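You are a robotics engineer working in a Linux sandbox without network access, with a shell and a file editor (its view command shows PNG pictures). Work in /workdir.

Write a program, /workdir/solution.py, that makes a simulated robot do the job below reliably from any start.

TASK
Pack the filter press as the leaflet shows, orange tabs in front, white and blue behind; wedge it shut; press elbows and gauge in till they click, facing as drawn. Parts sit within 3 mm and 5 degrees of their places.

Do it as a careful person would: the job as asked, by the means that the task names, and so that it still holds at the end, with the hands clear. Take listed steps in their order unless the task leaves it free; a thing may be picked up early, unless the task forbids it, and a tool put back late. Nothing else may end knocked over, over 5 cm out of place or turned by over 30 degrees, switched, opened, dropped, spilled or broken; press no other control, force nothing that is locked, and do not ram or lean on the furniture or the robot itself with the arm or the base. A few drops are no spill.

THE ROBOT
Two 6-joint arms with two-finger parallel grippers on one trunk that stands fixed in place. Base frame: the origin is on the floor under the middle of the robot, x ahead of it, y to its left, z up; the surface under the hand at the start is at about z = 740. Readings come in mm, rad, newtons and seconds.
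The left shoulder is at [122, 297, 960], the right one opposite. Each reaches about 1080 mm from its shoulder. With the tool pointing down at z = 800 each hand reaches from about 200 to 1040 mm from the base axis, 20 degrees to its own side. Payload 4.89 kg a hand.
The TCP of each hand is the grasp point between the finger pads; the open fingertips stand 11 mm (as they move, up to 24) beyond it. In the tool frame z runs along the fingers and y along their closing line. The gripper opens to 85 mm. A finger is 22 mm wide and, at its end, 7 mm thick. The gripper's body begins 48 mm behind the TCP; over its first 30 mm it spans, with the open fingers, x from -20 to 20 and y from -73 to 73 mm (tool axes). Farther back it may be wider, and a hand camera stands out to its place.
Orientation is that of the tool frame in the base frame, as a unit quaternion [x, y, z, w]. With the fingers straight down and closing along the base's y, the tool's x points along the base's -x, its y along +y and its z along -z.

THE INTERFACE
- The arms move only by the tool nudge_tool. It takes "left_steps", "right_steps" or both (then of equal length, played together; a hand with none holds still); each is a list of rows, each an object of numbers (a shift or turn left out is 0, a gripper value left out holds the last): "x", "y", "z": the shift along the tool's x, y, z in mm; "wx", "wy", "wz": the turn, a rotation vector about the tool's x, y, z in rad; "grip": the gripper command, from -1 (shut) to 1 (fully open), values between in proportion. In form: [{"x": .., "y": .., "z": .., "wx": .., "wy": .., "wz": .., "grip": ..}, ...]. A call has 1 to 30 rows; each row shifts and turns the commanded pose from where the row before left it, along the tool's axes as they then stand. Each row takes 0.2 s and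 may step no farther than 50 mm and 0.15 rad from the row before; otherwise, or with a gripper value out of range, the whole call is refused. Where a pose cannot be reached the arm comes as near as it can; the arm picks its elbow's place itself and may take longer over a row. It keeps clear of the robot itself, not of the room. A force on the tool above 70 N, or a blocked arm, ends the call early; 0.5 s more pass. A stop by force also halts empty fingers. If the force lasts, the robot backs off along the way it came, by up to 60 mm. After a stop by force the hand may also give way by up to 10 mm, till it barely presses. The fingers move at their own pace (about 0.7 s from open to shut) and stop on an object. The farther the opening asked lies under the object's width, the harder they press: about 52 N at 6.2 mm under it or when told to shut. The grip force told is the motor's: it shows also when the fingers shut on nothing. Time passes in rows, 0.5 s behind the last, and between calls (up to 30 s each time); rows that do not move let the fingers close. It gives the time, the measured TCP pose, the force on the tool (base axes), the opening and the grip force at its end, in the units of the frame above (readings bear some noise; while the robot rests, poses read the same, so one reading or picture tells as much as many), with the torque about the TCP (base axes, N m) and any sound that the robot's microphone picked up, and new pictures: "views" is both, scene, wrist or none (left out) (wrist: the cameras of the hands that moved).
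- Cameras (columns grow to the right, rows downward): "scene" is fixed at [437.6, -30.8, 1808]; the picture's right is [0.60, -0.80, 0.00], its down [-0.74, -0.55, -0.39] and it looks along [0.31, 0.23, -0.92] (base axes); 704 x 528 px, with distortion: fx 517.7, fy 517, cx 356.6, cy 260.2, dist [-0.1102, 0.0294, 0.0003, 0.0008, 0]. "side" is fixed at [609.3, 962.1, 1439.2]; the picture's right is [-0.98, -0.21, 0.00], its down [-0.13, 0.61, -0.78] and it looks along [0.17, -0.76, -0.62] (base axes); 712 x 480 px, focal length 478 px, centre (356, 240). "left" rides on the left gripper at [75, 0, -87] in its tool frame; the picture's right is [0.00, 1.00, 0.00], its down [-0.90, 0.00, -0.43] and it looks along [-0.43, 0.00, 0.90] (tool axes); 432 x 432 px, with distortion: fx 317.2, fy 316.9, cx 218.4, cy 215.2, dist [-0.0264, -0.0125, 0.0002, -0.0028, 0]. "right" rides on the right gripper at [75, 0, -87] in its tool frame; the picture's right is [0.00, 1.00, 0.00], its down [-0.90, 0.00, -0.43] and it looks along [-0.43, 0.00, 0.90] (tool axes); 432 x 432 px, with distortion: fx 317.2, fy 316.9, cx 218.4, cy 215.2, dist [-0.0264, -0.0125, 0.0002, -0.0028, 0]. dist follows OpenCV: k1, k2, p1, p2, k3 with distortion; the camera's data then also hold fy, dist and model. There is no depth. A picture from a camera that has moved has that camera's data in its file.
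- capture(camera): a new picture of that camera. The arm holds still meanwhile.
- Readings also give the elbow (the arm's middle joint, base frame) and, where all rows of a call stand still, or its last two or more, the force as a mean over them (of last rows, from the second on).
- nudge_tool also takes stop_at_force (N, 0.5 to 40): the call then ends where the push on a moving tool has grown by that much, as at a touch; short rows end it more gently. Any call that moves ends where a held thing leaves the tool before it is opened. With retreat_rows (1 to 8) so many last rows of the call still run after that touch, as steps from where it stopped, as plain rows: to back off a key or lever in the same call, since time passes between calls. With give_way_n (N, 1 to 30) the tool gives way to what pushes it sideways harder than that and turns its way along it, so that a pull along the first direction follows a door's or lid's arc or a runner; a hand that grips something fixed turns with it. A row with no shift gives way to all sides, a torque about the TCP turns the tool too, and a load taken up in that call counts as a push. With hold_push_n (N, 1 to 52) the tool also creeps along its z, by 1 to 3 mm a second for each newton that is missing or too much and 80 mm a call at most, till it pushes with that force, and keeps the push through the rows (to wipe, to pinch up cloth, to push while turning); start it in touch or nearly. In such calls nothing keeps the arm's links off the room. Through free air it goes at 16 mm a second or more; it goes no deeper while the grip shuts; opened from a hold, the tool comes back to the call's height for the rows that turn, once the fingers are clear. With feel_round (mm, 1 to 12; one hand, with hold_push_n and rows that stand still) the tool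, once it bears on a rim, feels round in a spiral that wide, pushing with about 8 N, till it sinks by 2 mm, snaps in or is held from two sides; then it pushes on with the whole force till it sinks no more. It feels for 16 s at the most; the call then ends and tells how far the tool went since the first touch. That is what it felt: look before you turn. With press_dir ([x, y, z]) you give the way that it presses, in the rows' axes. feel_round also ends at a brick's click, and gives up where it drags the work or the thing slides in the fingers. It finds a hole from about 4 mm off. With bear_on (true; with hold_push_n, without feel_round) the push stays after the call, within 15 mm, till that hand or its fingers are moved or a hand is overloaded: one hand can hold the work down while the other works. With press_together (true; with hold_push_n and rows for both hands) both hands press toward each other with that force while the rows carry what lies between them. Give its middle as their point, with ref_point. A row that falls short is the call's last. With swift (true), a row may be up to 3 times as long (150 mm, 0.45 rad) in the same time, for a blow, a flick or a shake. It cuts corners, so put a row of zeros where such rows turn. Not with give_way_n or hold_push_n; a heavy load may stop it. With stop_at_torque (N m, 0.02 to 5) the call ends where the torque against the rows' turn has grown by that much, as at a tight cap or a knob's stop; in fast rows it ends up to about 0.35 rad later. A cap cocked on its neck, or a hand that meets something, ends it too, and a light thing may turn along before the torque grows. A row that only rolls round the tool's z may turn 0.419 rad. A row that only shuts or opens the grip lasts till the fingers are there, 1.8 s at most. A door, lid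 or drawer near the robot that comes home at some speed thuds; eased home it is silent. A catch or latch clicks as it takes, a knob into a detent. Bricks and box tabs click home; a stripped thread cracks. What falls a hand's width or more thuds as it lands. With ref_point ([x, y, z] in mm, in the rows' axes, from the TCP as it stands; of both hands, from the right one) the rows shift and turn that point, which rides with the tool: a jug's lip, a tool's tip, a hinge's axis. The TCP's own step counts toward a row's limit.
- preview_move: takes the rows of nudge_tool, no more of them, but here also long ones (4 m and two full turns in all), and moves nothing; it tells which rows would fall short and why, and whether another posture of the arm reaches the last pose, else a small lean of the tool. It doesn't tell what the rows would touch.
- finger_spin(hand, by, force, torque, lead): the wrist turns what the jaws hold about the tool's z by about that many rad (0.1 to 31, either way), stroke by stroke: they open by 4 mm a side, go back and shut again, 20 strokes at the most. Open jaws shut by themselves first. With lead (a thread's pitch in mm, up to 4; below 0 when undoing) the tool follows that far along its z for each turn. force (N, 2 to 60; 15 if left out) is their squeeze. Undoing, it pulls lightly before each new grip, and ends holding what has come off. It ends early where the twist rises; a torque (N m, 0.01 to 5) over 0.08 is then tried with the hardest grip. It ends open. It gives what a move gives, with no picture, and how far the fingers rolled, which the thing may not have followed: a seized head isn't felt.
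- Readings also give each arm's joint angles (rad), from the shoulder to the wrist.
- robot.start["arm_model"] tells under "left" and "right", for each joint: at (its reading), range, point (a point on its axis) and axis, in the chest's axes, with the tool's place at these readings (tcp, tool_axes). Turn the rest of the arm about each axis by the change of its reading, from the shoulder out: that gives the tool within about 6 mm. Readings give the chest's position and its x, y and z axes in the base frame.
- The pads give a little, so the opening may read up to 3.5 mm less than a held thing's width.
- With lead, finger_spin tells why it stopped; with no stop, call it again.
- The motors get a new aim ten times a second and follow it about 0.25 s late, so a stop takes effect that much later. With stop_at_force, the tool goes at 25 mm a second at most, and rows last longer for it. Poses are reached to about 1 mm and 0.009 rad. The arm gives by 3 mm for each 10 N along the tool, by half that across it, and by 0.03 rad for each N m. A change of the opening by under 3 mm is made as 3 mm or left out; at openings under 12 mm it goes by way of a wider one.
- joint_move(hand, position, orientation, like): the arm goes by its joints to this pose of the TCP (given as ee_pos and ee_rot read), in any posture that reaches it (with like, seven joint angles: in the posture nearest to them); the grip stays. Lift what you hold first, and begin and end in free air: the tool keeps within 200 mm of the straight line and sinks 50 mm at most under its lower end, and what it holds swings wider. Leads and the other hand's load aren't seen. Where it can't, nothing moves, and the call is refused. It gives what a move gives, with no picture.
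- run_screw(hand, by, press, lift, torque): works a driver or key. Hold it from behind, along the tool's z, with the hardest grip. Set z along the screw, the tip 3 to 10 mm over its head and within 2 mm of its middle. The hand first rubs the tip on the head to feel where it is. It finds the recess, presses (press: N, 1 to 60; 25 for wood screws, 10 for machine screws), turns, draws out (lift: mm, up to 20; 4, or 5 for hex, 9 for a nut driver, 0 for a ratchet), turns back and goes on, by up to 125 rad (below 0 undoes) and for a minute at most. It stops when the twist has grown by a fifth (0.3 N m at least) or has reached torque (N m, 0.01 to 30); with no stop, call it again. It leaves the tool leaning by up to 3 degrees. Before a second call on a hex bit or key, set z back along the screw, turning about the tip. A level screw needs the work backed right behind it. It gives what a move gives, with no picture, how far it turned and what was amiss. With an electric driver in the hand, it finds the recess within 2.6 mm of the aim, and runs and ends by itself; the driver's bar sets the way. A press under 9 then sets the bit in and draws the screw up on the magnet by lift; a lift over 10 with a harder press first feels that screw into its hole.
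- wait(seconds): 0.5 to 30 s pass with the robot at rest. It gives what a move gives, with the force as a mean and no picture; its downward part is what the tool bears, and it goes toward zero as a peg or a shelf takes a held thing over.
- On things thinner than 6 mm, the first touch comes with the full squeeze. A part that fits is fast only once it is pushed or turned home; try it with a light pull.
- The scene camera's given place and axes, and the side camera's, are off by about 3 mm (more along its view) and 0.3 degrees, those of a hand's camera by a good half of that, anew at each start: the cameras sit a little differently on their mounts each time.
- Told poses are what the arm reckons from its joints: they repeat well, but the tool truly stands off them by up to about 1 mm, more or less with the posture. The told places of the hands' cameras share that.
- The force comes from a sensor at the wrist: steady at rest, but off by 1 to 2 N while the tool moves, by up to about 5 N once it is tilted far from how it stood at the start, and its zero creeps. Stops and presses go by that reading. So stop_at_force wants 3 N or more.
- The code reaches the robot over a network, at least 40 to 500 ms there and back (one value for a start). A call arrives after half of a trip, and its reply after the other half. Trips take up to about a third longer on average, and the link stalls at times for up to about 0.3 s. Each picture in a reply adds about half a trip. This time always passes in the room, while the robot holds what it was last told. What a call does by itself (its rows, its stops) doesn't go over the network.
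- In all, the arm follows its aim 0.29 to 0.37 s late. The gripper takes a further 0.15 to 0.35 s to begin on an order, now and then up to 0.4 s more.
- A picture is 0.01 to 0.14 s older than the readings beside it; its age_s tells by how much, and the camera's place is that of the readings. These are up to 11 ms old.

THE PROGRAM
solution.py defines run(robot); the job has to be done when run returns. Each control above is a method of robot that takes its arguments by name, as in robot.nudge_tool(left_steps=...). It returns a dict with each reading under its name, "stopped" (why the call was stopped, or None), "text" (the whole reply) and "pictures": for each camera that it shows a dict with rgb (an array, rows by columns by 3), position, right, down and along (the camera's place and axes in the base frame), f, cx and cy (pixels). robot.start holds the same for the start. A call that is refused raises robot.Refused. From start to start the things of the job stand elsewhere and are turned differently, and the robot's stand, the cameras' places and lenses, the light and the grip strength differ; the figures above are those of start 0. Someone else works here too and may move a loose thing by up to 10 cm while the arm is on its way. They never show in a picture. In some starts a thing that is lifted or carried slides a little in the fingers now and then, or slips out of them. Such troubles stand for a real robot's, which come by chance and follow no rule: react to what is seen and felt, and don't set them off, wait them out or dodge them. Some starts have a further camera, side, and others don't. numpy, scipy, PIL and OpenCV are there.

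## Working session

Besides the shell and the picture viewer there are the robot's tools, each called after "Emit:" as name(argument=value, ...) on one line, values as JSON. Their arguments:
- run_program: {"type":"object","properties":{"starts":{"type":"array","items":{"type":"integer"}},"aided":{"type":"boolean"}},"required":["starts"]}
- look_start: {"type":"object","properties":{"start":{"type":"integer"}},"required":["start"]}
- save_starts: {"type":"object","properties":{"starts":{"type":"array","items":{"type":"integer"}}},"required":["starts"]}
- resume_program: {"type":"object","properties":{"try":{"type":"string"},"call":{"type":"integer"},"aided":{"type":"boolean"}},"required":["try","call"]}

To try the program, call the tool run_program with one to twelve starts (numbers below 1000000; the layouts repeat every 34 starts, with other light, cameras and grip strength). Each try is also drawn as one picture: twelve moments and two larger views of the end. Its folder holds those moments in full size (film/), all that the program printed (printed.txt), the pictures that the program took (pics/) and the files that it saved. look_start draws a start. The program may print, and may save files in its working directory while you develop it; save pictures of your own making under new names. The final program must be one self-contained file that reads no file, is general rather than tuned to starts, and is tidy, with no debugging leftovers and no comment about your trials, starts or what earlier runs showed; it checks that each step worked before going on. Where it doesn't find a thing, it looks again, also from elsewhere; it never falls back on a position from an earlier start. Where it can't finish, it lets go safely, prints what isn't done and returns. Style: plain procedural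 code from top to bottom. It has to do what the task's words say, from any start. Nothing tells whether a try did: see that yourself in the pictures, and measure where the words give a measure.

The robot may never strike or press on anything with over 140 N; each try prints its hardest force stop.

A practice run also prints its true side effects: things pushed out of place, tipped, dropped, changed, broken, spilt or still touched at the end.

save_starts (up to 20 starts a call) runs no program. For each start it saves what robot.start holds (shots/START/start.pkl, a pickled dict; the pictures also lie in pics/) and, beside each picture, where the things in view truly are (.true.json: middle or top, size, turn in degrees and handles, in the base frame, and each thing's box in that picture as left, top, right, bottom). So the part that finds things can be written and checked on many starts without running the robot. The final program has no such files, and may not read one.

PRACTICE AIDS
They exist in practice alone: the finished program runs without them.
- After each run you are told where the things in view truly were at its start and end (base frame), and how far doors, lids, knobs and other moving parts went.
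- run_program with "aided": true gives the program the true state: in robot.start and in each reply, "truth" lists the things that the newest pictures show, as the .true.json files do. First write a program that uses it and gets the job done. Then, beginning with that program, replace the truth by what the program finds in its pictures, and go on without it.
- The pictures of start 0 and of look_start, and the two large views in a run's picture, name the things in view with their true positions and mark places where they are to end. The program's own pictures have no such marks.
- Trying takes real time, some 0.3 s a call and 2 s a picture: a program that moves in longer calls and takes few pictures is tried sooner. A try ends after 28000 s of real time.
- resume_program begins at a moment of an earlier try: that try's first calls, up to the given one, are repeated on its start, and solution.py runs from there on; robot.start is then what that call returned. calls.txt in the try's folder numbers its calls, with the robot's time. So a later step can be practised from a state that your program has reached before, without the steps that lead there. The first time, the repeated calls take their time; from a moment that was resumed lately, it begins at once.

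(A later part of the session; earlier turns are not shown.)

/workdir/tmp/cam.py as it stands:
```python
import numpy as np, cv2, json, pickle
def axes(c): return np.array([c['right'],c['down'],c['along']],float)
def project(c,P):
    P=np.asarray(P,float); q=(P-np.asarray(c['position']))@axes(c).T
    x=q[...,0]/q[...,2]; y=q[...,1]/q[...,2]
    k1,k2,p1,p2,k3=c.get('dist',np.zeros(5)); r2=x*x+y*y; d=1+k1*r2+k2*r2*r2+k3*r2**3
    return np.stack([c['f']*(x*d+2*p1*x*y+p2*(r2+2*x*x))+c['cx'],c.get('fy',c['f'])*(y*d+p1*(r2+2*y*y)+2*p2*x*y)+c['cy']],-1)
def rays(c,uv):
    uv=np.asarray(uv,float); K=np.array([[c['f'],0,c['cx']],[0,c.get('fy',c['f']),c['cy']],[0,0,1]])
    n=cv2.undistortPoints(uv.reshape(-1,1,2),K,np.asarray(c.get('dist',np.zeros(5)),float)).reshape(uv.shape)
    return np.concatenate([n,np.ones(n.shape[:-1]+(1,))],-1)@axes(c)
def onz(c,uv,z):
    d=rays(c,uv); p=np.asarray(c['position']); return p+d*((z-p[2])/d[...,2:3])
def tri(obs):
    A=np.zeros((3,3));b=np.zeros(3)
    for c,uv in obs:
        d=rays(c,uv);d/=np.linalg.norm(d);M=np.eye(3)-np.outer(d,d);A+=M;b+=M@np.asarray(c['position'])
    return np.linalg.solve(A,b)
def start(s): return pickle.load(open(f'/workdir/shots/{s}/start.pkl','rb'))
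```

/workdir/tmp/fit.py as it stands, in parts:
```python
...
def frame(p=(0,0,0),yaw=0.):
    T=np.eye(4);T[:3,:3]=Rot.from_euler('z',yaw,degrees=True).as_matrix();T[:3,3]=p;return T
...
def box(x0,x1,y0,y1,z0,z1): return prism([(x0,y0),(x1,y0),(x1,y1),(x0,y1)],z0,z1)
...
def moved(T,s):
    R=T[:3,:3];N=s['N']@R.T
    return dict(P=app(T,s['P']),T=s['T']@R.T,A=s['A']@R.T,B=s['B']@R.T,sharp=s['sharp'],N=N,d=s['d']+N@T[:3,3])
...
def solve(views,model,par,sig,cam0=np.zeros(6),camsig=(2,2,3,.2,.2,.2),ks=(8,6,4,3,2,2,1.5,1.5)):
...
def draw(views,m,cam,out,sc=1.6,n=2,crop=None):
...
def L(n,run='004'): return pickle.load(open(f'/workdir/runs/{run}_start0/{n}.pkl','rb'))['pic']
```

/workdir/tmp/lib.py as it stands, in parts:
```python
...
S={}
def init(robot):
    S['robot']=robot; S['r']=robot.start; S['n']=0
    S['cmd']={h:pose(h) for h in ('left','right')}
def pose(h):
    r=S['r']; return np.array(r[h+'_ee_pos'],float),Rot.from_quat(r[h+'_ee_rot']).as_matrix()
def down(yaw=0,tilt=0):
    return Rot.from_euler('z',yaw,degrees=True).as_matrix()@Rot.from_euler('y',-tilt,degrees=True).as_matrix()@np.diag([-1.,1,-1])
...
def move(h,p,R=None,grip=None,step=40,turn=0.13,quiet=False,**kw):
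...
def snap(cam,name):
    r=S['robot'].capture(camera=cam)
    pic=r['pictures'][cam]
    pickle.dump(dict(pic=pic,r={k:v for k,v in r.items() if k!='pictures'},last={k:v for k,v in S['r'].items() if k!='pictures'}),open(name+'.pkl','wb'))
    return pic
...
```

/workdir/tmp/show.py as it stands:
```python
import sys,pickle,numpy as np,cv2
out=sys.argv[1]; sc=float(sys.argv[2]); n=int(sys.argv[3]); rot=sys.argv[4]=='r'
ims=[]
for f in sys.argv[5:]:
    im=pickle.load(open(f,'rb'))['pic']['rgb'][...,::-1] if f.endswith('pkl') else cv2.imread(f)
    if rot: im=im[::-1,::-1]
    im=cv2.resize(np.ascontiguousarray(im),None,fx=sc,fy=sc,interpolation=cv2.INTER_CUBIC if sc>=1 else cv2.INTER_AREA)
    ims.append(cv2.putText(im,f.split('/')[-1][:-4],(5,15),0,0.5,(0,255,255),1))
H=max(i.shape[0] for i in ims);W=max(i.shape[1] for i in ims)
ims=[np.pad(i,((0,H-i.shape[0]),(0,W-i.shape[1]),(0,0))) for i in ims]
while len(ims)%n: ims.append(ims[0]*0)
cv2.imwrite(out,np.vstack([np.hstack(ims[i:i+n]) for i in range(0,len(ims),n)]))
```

View /workdir/tmp/a.png

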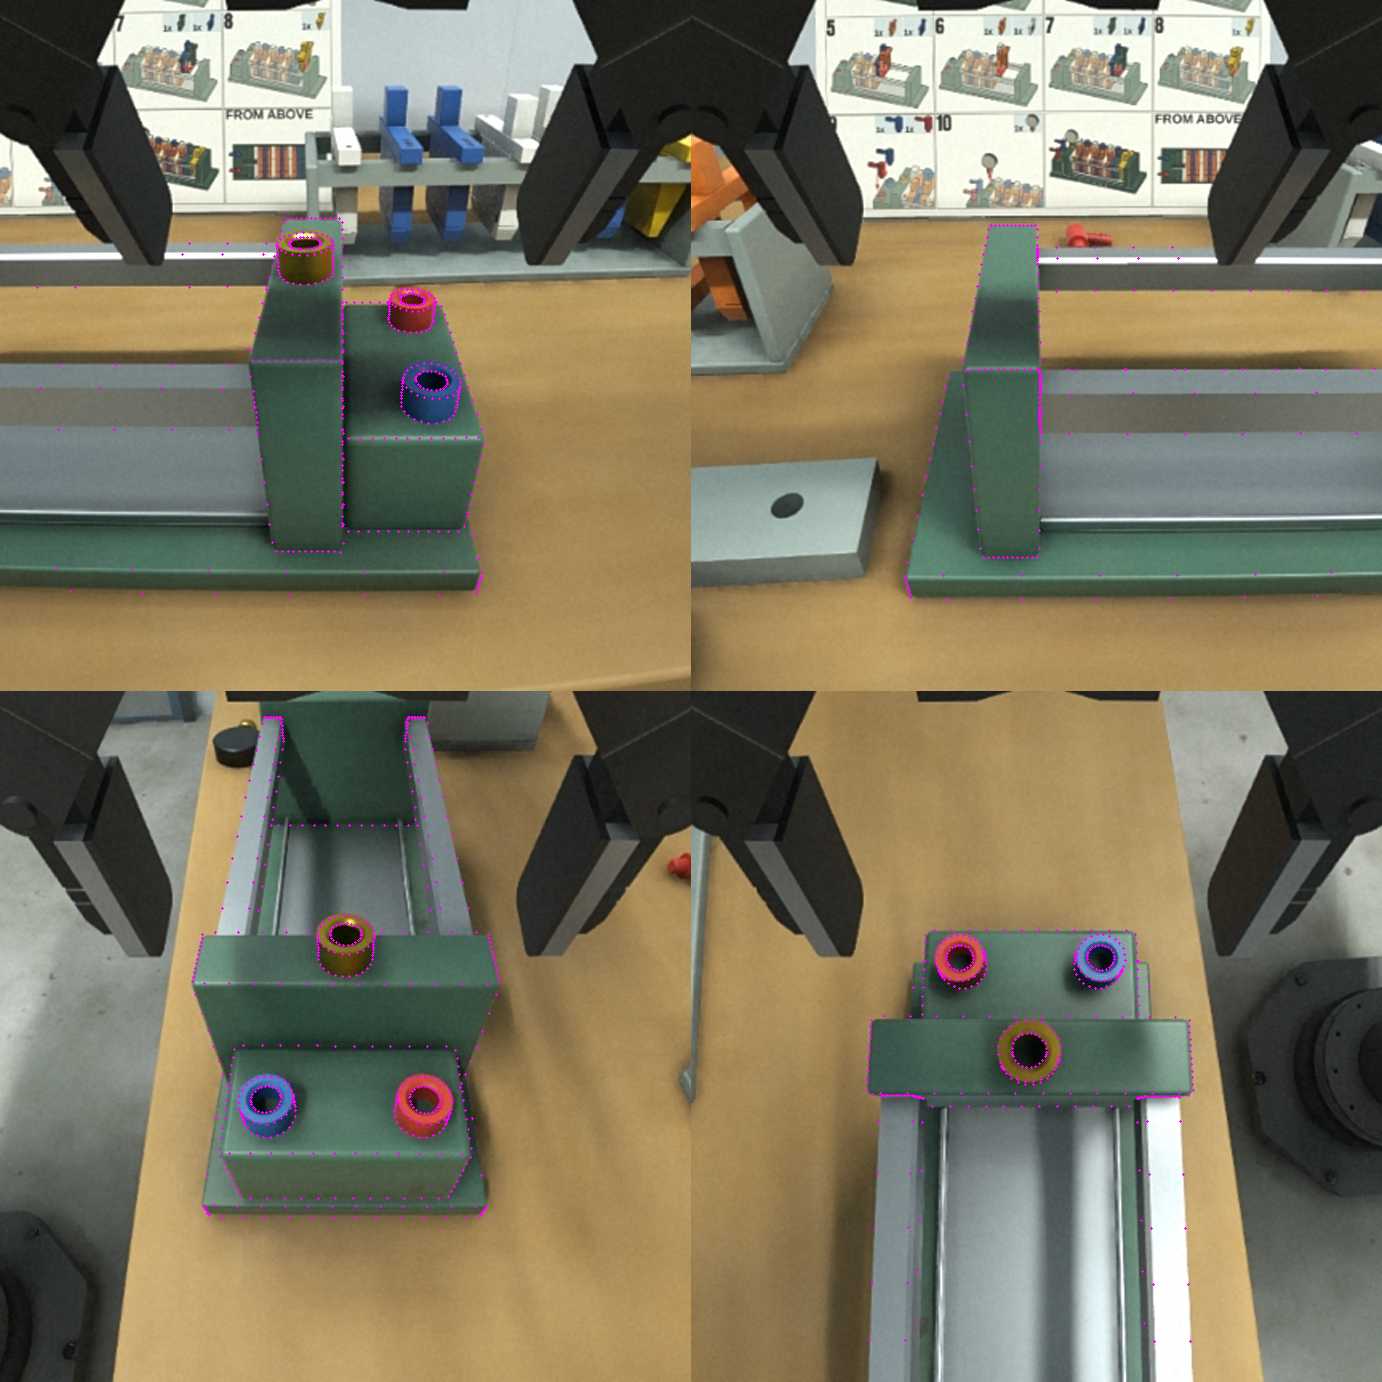

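```bash
cd /workdir/tmp; cat > m3.py <<'E'
from fit import *
def rack(x,y,yaw,lz0,lz1,tz,to,tw,t,lw,bw,bz,wt,wtw,wtt,e0,e1,ew,ez,r0,r1,rz0,fz):
    T=frame((x,y,740),yaw);m=[]
    for i in range(6):
        s=-1 if i==3 else 1;c=38*i
        m+=[box(c-t,c+t,-lw,lw,lz0,lz1),box(c-t,c+t,s*to-tw,s*to+tw,lz1,tz),box(c-t,c+t,-bw,bw,bz,lz0)]
    m+=[box(228-wt,228+wt,-lw,lw,lz0,lz1),box(228-wtt,228+wtt,-wtw,wtw,lz1,tz)]
    m+=[box(-e1,-e0,-ew,ew,fz,ez),box(228+e0,228+e1,-ew,ew,fz,ez),box(-e0,228+e0,r0,r1,rz0,lz0),box(-e0,228+e0,-r1,-r0,rz0,lz0),box(-e1,228+e1,-ew,ew,0,fz)]
    return [moved(T,s) for s in m]
par=dict(x=858,y=0,yaw=-91,lz0=85,lz1=95,tz=119,to=19,tw=9,t=7,lw=52,bw=33,bz=33,wt=11,wtw=9,wtt=11,e0=17,e1=24,ew=49,ez=85,r0=38,r1=48,rz0=70,fz=5)
cam=np.array([0.84,-1.35,-1.24,-0.16,0,0.15])
V=[L(n) for n in('w0','s2','s1','s0')]
p,_=solve(V,rack,par,dict(tz=.3,lw=.3,t=.3),cam,[.3]*3+[.05]*3)
draw(V[:2],rack(**p),cam,'a.png')
V=[L(n,'003') for n in('rackR','rackR2')]
p,cam=solve(V,rack,par,dict(tz=.3,lw=.3,t=.3,x=.5,y=.5))
draw(V[:2],rack(**p),cam,'b.png')
cv2.imwrite('a.png',np.vstack([cv2.imread('a.png'),cv2.imread('b.png')]))
E
time python3 m3.py
```

```text
inl 0.86 cam [ 0.8  -1.47 -1.17 -0.16  0.    0.12]
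{'x': 858.6, 'y': -0.0, 'yaw': -91.2, 'lz0': 86.1, 'lz1': 95.3, 'tz': 119.1, 'to': 20.2, 'tw': 8.9, 't': 6.9, 'lw': 52.0, 'bw': 34.5, 'bz': 34.8, 'wt': 11.5, 'wtw': 8.7, 'wtt': 11.0, 'e0': 18.9, 'e1': 25.9, 'ew': 49.3, 'ez': 84.0, 'r0': 37.9, 'r1': 47.4, 'rz0': 70.8, 'fz': 6.5}
inl 0.89 cam [-0.49  1.72  0.59 -0.18  0.06 -0.2 ]
{'x': 858.6, 'y': -0.1, 'yaw': -90.7, 'lz0': 94.5, 'lz1': 94.6, 'tz': 118.9, 'to': 20.0, 'tw': 8.9, 't': 7.1, 'lw': 52.0, 'bw': 33.5, 'bz': 33.5, 'wt': 11.0, 'wtw': 8.9, 'wtt': 11.0, 'e0': 15.0, 'e1': 26.7, 'ew': 49.5, 'ez': 84.4, 'r0': 37.3, 'r1': 47.9, 'rz0': 70.1, 'fz': 4.8}
real	0m8.785s
user	0m10.416s
sys	0m0.096s
```

View /workdir/tmp/a.png

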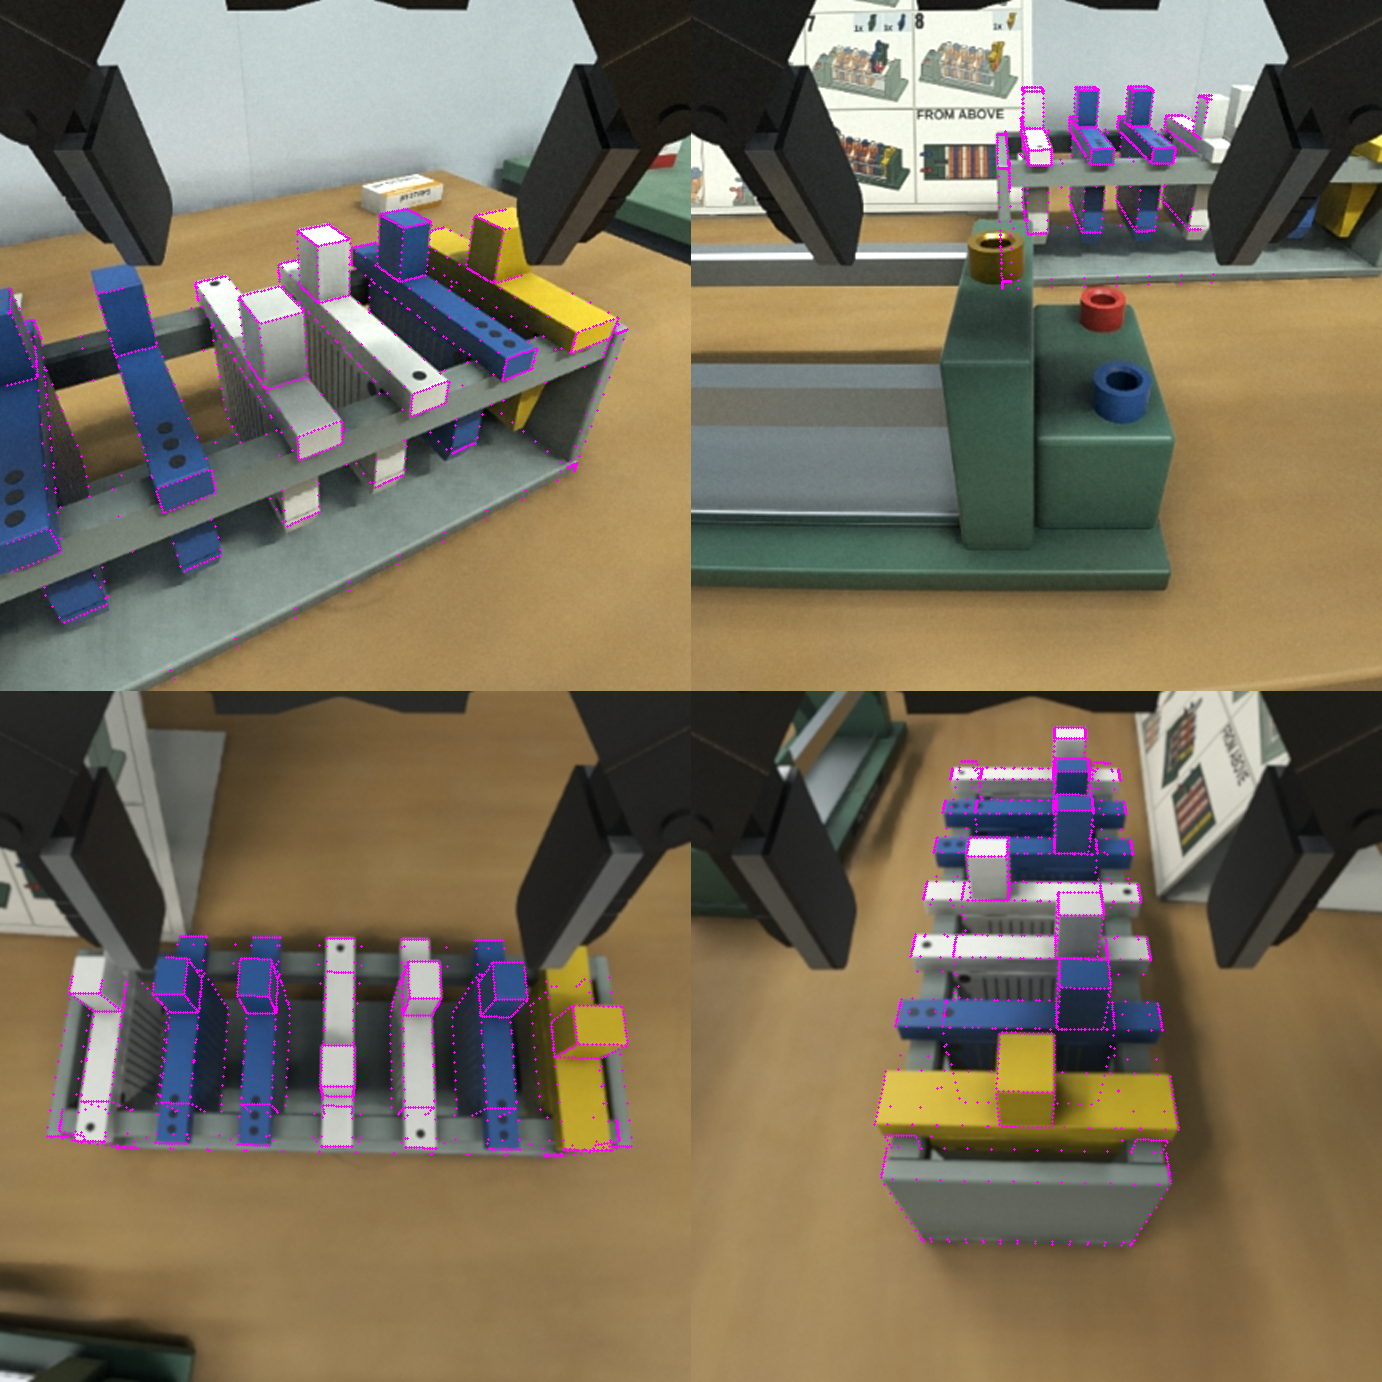

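```bash
cd /workdir; cat >> tmp/lib.py <<'E'
def frame(p=(0,0,0),yaw=0.):
    T=np.eye(4);T[:3,:3]=Rot.from_euler('z',yaw,degrees=True).as_matrix();T[:3,3]=p;return T
def rigid(R,p=(0,0,0)):
    T=np.eye(4);T[:3,:3]=R;T[:3,3]=p;return T
def zy(z,y,p=(0,0,0)):
    z=np.array(z,float)/np.linalg.norm(z);y=np.array(y,float)/np.linalg.norm(y);return rigid(np.c_[np.cross(y,z),y,z],p)
def mv(h,T,**k): return move(h,T[:3,3],T[:3,:3],**k)
def grip(h,w):
    r=S['r']=S['robot'].nudge_tool(**{h+'_steps':[dict(grip=max(-1,w/42.5-1))]})
    print('grip',h,w,r[h+'_width'],r[h+'_grasp_force'],r[h+'_ft_force'],r['stopped'],r['t']);return r
def turn_to(h,p,yaw):
    R=pose(h)[1];y0=np.degrees(np.arctan2(-R[0,1],R[1,1]))
    if abs(yaw-y0)>120: move(h,(pose(h)[0]+p)/2,down((yaw+y0)/2),quiet=True)
    return move(h,p,down(yaw))
def extra(r): print([l for l in r['text'].split('\n') if not l.startswith(('left_','right_','chest'))])
E
cat tmp/lib.py > solution.py; cat >> solution.py <<'E'
def run(robot):
    init(robot)
    ST=frame((650.4,128.8,740),85)
    move('left',[450,520,1011])
    W=[(858.4,0,-91),(856.2,-114,89),(855.4,-152,-91)];B=[(857.7,-38,-91),(857,-76,-91),(854.7,-190,-91)]
    O=[(789,396,-92),(790.2,434,-92),(791.4,472,88),(792.7,510,-92),(794,548,-92)]
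    seq=[]
    for i in range(6):
        seq.append(('right',(W if i%2==0 else B)[i//2],20,14,0))
        if i<5: seq.append(('left',O[i],-20,14,0))
    seq+=[('left',(795,586,-92),0,18,3),('right',(854,-228,-91),0,22,3)]
    x=-85;up=np.array([0,0,1.])
    for n,(h,(px,py,yaw),off,th,dx) in enumerate(seq):
        p=(frame((px,py,740),yaw)@[dx,off,123,1])[:3]
        turn_to(h,p+up*85,yaw);grip(h,32)
        if n<2: snap(h,f'p{n}a')
        move(h,p,step=25);grip(h,0)
        if n<2: snap(h,f'p{n}b')
        move(h,p+up*120,step=25)
        q=(ST@[x+th/2+dx+(4 if n<12 else .5),off,123,1])[:3]
        turn_to(h,q+up*120,85)
        if n in(0,1,12): snap(h,f'p{n}c')
        move(h,q+up*(12 if n<12 else 65),step=25)
        if n<12:
            extra(move(h,q+up*0.5,step=4,stop_at_force=8))
            q=(ST@[x+th/2+dx-1,off,123.5,1])[:3]
            extra(move(h,q,step=1,stop_at_force=6))
        else:
            for z in(45,30,20,12,6,3,0,-3,-6): extra(move(h,q+up*z,step=3,stop_at_force=25))
        if n in(0,1,11,12): snap(h,f'p{n}d')
        grip(h,28);move(h,q+up*120,step=25)
        turn_to(h,np.array([550,450 if h=='left' else -300,1000]),0)
        x+=th
E
cp solution.py tmp/exp_pack.py
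```

```text
(no output)
```

Emit:
run_program(starts=[0], aided=true)

```text
start 0: the program ran to its end; ended at 391 s after 186 calls; force stops 0; side effects: none; picture: runs/005_start0/film.png
truly, at the start (base frame, mm): filter press stand middle [650.0, 129.0, 793.0], turned 85.0 degrees; white filter plate middle [855.0, -152.0, 812.0], turned -91.0 degrees; orange cake frame middle [789.0, 396.0, 812.0], turned -92.0 degrees; blue wash plate middle [855.0, -190.0, 812.0], turned -91.0 degrees; orange cake frame middle [790.0, 434.0, 812.0], turned -92.0 degrees; white filter plate middle [856.0, -114.0, 812.0], turned 89.0 degrees; orange cake frame middle [791.0, 472.0, 812.0], turned 88.0 degrees; blue wash plate middle [857.0, -76.0, 812.0], turned -91.0 degrees; orange cake frame middle [793.0, 510.0, 812.0], turned -92.0 degrees; white filter plate middle [858.0, 0.0, 812.0], turned -91.0 degrees; orange cake frame middle [794.0, 548.0, 812.0], turned -92.0 degrees; blue wash plate middle [858.0, -38.0, 812.0], turned -91.0 degrees; press follower middle [795.0, 586.0, 812.0], turned -92.0 degrees; closing wedge middle [854.0, -228.0, 812.0], turned -91.0 degrees; red feed elbow middle [895.0, 173.0, 747.0], turned 86.0 degrees; blue filtrate elbow middle [659.0, 549.0, 747.0], turned 77.0 degrees
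truly, at the end (base frame, mm): filter press stand middle [650.0, 129.0, 793.0], turned 85.0 degrees; white filter plate middle [654.0, 161.0, 812.0], turned 85.0 degrees; orange cake frame middle [645.0, 64.0, 812.0], turned 85.0 degrees; blue wash plate middle [655.0, 189.0, 812.0], turned 85.0 degrees; orange cake frame middle [647.0, 92.0, 812.0], turned 85.0 degrees; white filter plate middle [649.0, 106.0, 812.0], turned 85.0 degrees; orange cake frame middle [650.0, 120.0, 812.0], turned 85.0 degrees; blue wash plate middle [651.0, 134.0, 812.0], turned 85.0 degrees; orange cake frame middle [651.0, 148.0, 812.0], turned 85.0 degrees; white filter plate middle [858.0, 0.0, 812.0], turned -91.0 degrees; orange cake frame middle [654.0, 175.0, 812.0], turned 85.0 degrees; blue wash plate middle [646.0, 78.0, 812.0], turned 85.0 degrees; press follower middle [657.0, 206.0, 812.0], turned 85.0 degrees; closing wedge middle [659.0, 227.0, 812.0], turned 85.0 degrees; red feed elbow middle [895.0, 173.0, 747.0], turned 86.0 degrees; blue filtrate elbow middle [659.0, 549.0, 747.0], turned 77.0 degrees
9] w 18.0 None [0.068, 0.829, 0.0, 0.801, 1.632, 1.571, 1.66]
right t 365.8 err [-1.3 -0.3 -0.2] [0.   0.   0.22] F [0.2, 0.0, -1.8] w 18.0 None [0.674, 1.211, 0.0, 0.059, 1.272, 1.571, -0.813]
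right t 367.6 err [-0.7 -0.3 -0.4] [0. 0. 0.] F [0.2, 0.1, -2.0] w 18.0 None [0.674, 1.117, 0.0, 0.394, 1.51, 1.571, -0.812]
right t 370.0 err [0.7 0.6 1. ] [0. 0. 0.] F [0.1, 0.2, -1.7] w 18.0 None [0.674, 1.121, 0.0, 0.436, 1.557, 1.571, -0.812]
['t: 370.0', "right joints allow a turn about the tool's z of: [3.84, -2.094]"]
right t 372.1 err [-0.1 -0.  -1.2] [0. 0. 0.] F [-0.1, -0.1, -1.4] w 18.0 None [0.674, 1.119, 0.0, 0.483, 1.6, 1.571, -0.812]
['t: 372.1', "right joints allow a turn about the tool's z of: [3.84, -2.094]"]
right t 373.6 err [0.2 0.5 0.1] [0. 0. 0.] F [0.4, -0.1, -0.8] w 18.0 None [0.674, 1.121, 0.0, 0.501, 1.621, 1.571, -0.813]
['t: 373.6', "right joints allow a turn about the tool's z of: [3.84, -2.094]"]
right t 375.2 err [-0.  -1.3  0.9] [0. 0. 0.] F [-0.2, 0.2, -1.3] w 18.0 None [0.672, 1.117, 0.0, 0.527, 1.644, 1.571, -0.813]
['t: 375.2', "right joints allow a turn about the tool's z of: [3.84, -2.094]"]
right t 376.7 err [ 0.1  0.3 -0.7] [0. 0. 0.] F [0.0, 0.5, -1.3] w 18.0 None [0.674, 1.126, 0.0, 0.529, 1.653, 1.571, -0.812]
['t: 376.7', "right joints allow a turn about the tool's z of: [3.84, -2.094]"]
right t 377.8 err [0.1 0.3 0. ] [0. 0. 0.] F [-0.3, 0.1, -1.1] w 18.0 None [0.674, 1.127, 0.0, 0.532, 1.658, 1.571, -0.812]
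['t: 377.8', "right joints allow a turn about the tool's z of: [3.84, -2.094]"]
right t 379.2 err [-0.5  0.1  0.5] [0. 0. 0.] F [0.5, 0.0, -1.3] w 18.0 None [0.674, 1.124, 0.0, 0.543, 1.667, 1.571, -0.812]
['t: 379.2', "right joints allow a turn about the tool's z of: [3.84, -2.094]"]
right t 380.5 err [-0.  -0.2  3.2] [ 0.01  0.16 -0.16] F [-1.2, 0.3, 5.5] w 18.0 None [0.674, 1.126, 0.0, 0.541, 1.665, 1.569, -0.813]
['t: 380.5', "right joints allow a turn about the tool's z of: [3.84, -2.094]"]
right t 382.0 err [ 0.2 -0.1  6.2] [-0.01 -0.32  0.16] F [-1.1, 0.4, 14.3] w 18.0 None [0.674, 1.127, 0.0, 0.539, 1.667, 1.573, -0.813]
['t: 382.0', "right joints allow a turn about the tool's z of: [3.84, -2.094]"]
grip right 28 28.1 0.1 [0.0, 0.1, 0.1] None 384.7
right t 386.6 err [  1.1   0.5 -10.3] [0. 0. 0.] F [0.5, 0.0, -0.4] w 28.1 None [0.674, 1.192, 0.0, 0.129, 1.321, 1.573, -0.812]
right t 390.5 err [ 0.7 -0.7  1.1] [-0.11  0.23  0.34] F [-0.4, 0.2, 0.1] w 28.1 None [-0.03, 0.052, 0.0, 1.885, 1.932, 1.573, -0.033]
```

```bash
cd /workdir; R=runs/005_start0; grep -v "^\['t" $R/printed.txt | cut -c1-125 | head -42; python3 tmp/show.py tmp/a.png 1.15 3 r $R/p0a.pkl $R/p0b.pkl $R/p1a.pkl $R/p1b.pkl $R/p1c.pkl $R/p1d.pkl $R/p11d.pkl $R/p12c.pkl $R/p12d.pkl
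```

```text
left t 1.2 err [-0.5 -0.1  0.1] [-0.11 -0.11  0.  ] F [-0.1, 0.0, 0.2] w 85.2 None [-0.592, -0.222, 0.0, 2.108, 1.887, 1.569,
right t 4.6 err [-30.4  -3.6  12.1] [-0.   -0.16  8.54] F [-0.1, 0.6, 0.0] w 85.2 None [0.335, 1.255, 0.0, 0.031, 1.29, 1.571
grip right 32 31.6 0.1 [0.0, 0.2, -0.1] None 6.3
right t 8.6 err [-7.8 -1.4 19.4] [ 0.18 -0.31  0.  ] F [0.0, -0.6, 0.5] w 31.9 None [0.328, 1.344, 0.0, 0.052, 1.405, 1.569, 
grip right 0 0.0 41.9 [-0.7, -0.5, 2.6] None 10.1
right t 11.5 err [ -8.6  -2.  -91. ] [ 0.09 -0.08  0.  ] F [0.3, 1.0, -0.4] w 0.0 None [0.328, 1.347, 0.0, 0.021, 1.379, 1.56
right t 18.2 err [-0.4 -0.5 -0.6] [ 0.15 -0.33 -0.19] F [0.4, -0.4, 0.3] w 0.0 None [0.52, 0.607, 0.0, 1.183, 1.794, 1.573, -
right t 20.5 err [ 0.3 -0.2 -0.3] [-0.08  0.08 -0.08] F [0.0, 0.0, 0.1] w 0.0 None [0.52, 0.695, 0.0, 1.325, 2.023, 1.573, -0
right t 22.0 err [-0.  -0.4  0.3] [0. 0. 0.] F [0.2, -0.3, 0.8] w 0.0 None [0.52, 0.707, 0.0, 1.335, 2.046, 1.573, -0.96]
right t 23.9 err [-0.2  0.6  0.1] [0. 0. 0.] F [0.0, 0.1, -0.5] w 0.0 None [0.515, 0.7, 0.0, 1.347, 2.051, 1.573, -0.963]
grip right 28 27.6 0.0 [-1.6, 1.9, 0.2] None 25.8
right t 27.8 err [ 0.4 -0.  -0.4] [-0.08 -0.08 -0.  ] F [0.4, -0.3, -0.2] w 28.1 None [0.513, 0.599, 0.0, 1.194, 1.798, 1.573
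right t 31.1 err [-0.7 -0.1  1.5] [-0.11  0.11 -0.23] F [0.3, 0.6, 0.2] w 28.1 None [-0.028, 0.047, 0.0, 1.89, 1.936, 1.573, 
left t 34.6 err [ 0.4 -0.1  0.1] [ 0.    0.16 -0.27] F [-0.1, 0.5, 0.3] w 85.2 None [-0.157, 0.564, 0.0, 1.342, 1.904, 1.571,
grip left 32 31.6 0.1 [-0.2, 0.3, 0.1] None 36.4
left t 38.4 err [0.4 0.  0.8] [0. 0. 0.] F [-0.3, -0.2, 0.5] w 31.6 None [-0.157, 0.648, 0.0, 1.438, 2.084, 1.571, -1.766]
grip left 0 18.0 51.3 [0.3, 0.3, 0.7] None 40.2
left t 42.5 err [-0.9 -0.1  0.6] [0. 0. 0.] F [0.1, 0.6, -0.1] w 18.0 None [-0.157, 0.538, 0.0, 1.29, 1.824, 1.571, -1.766]
left t 49.2 err [ 0.1 -0.6 -0.1] [ 0.32 -0.18  0.22] F [-0.3, 0.3, -0.1] w 18.0 None [0.337, 0.517, 0.0, 1.323, 1.841, 1.576,
left t 51.5 err [-0.2  0.3 -0.6] [-0.08  0.08 -0.16] F [-0.1, 0.4, -0.4] w 18.0 None [0.337, 0.614, 0.0, 1.464, 2.079, 1.576,
left t 53.0 err [-0.1  0.1  0.1] [0. 0. 0.] F [0.2, -0.1, 0.1] w 18.0 None [0.337, 0.627, 0.0, 1.473, 2.101, 1.576, 1.822]
left t 55.2 err [ 0.  -0.6  0.6] [0. 0. 0.] F [-0.3, 0.3, -0.2] w 18.0 None [0.346, 0.632, 0.0, 1.464, 2.096, 1.576, 1.831]
grip left 28 27.6 0.1 [0.1, 0.2, 0.1] None 57.0
left t 59.0 err [-0.5 -0.  -0.2] [0. 0. 0.] F [-0.6, 0.3, -0.3] w 27.6 None [0.344, 0.52, 0.0, 1.318, 1.84, 1.576, 1.831]
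left t 62.3 err [ 0.  -0.1 -0.6] [-0.11 -0.11  0.23] F [0.0, 0.0, 0.5] w 27.6 None [-0.339, 0.017, 0.0, 1.929, 1.946, 1.569, 
right t 66.0 err [-6.9 -3.9  2. ] [ 0.08 -0.24  1.65] F [-0.1, -0.5, 0.4] w 28.1 None [0.286, 1.264, 0.0, 0.042, 1.311, 1.569
grip right 32 31.9 0.1 [0.0, -0.2, 0.4] None 67.3
right t 69.0 err [0.1 0.4 0.5] [0. 0. 0.] F [0.0, 0.6, 0.1] w 31.9 None [0.288, 1.225, 0.0, 0.342, 1.571, 1.569, 1.847]
grip right 0 18.0 51.8 [0.0, 0.4, -0.2] None 70.7
right t 72.5 err [ -1.5  -0.7 -48.6] [ 0.24 -0.24  0.  ] F [0.0, -0.2, -1.2] w 18.0 None [0.286, 1.295, 0.0, 0.019, 1.325, 1.
right t 79.1 err [0.  0.1 0. ] [-0.09 -0.24 -0.27] F [0.7, 0.0, -1.6] w 18.0 None [0.552, 0.661, 0.0, 1.091, 1.754, 1.574, -0
right t 81.1 err [-0.1  0.3  0.4] [0. 0. 0.] F [-0.2, -0.2, -0.8] w 18.0 None [0.552, 0.742, 0.0, 1.241, 1.983, 1.574, -0.929
right t 82.6 err [-1.  -0.3  0.2] [0. 0. 0.] F [0.1, 0.4, 0.8] w 18.0 None [0.552, 0.75, 0.0, 1.253, 2.007, 1.574, -0.929]
right t 84.5 err [0.6 0.6 0.1] [0.08 0.08 0.  ] F [0.0, 1.4, 2.2] w 18.0 None [0.545, 0.747, 0.0, 1.262, 2.009, 1.573, -0.934
grip right 28 28.1 0.1 [0.4, -0.2, -0.3] None 86.1
right t 88.0 err [-0.1 -0.   0.7] [0. 0. 0.] F [-0.1, -0.4, -0.6] w 28.1 None [0.545, 0.651, 0.0, 1.105, 1.758, 1.573, -0.942
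right t 91.3 err [-1.5  0.8  0.6] [ 0.    0.   -0.34] F [0.2, 0.2, -0.3] w 28.1 None [-0.028, 0.047, 0.0, 1.894, 1.941, 1.571
left t 94.8 err [ 0.2 -1.3 -0.1] [ 0.    0.   -0.43] F [-0.5, 0.6, 0.2] w 27.6 None [-0.209, 0.565, 0.0, 1.342, 1.908, 1.571,
grip left 32 31.6 0.1 [-0.3, 0.7, -0.1] None 96.1
left t 97.8 err [-0.4  0.5 -0.2] [0. 0. 0.] F [0.0, -0.2, 0.6] w 31.6 None [-0.211, 0.648, 0.0, 1.443, 2.093, 1.571, -1.824]
grip left 0 18.0 51.7 [0.3, 0.0, 0.6] None 99.4
left t 101.3 err [-0.6 -0.2 -0.3] [0. 0. 0.] F [0.0, 0.2, -0.8] w 18.0 None [-0.211, 0.538, 0.0, 1.292, 1.831, 1.571, -1.822]
```

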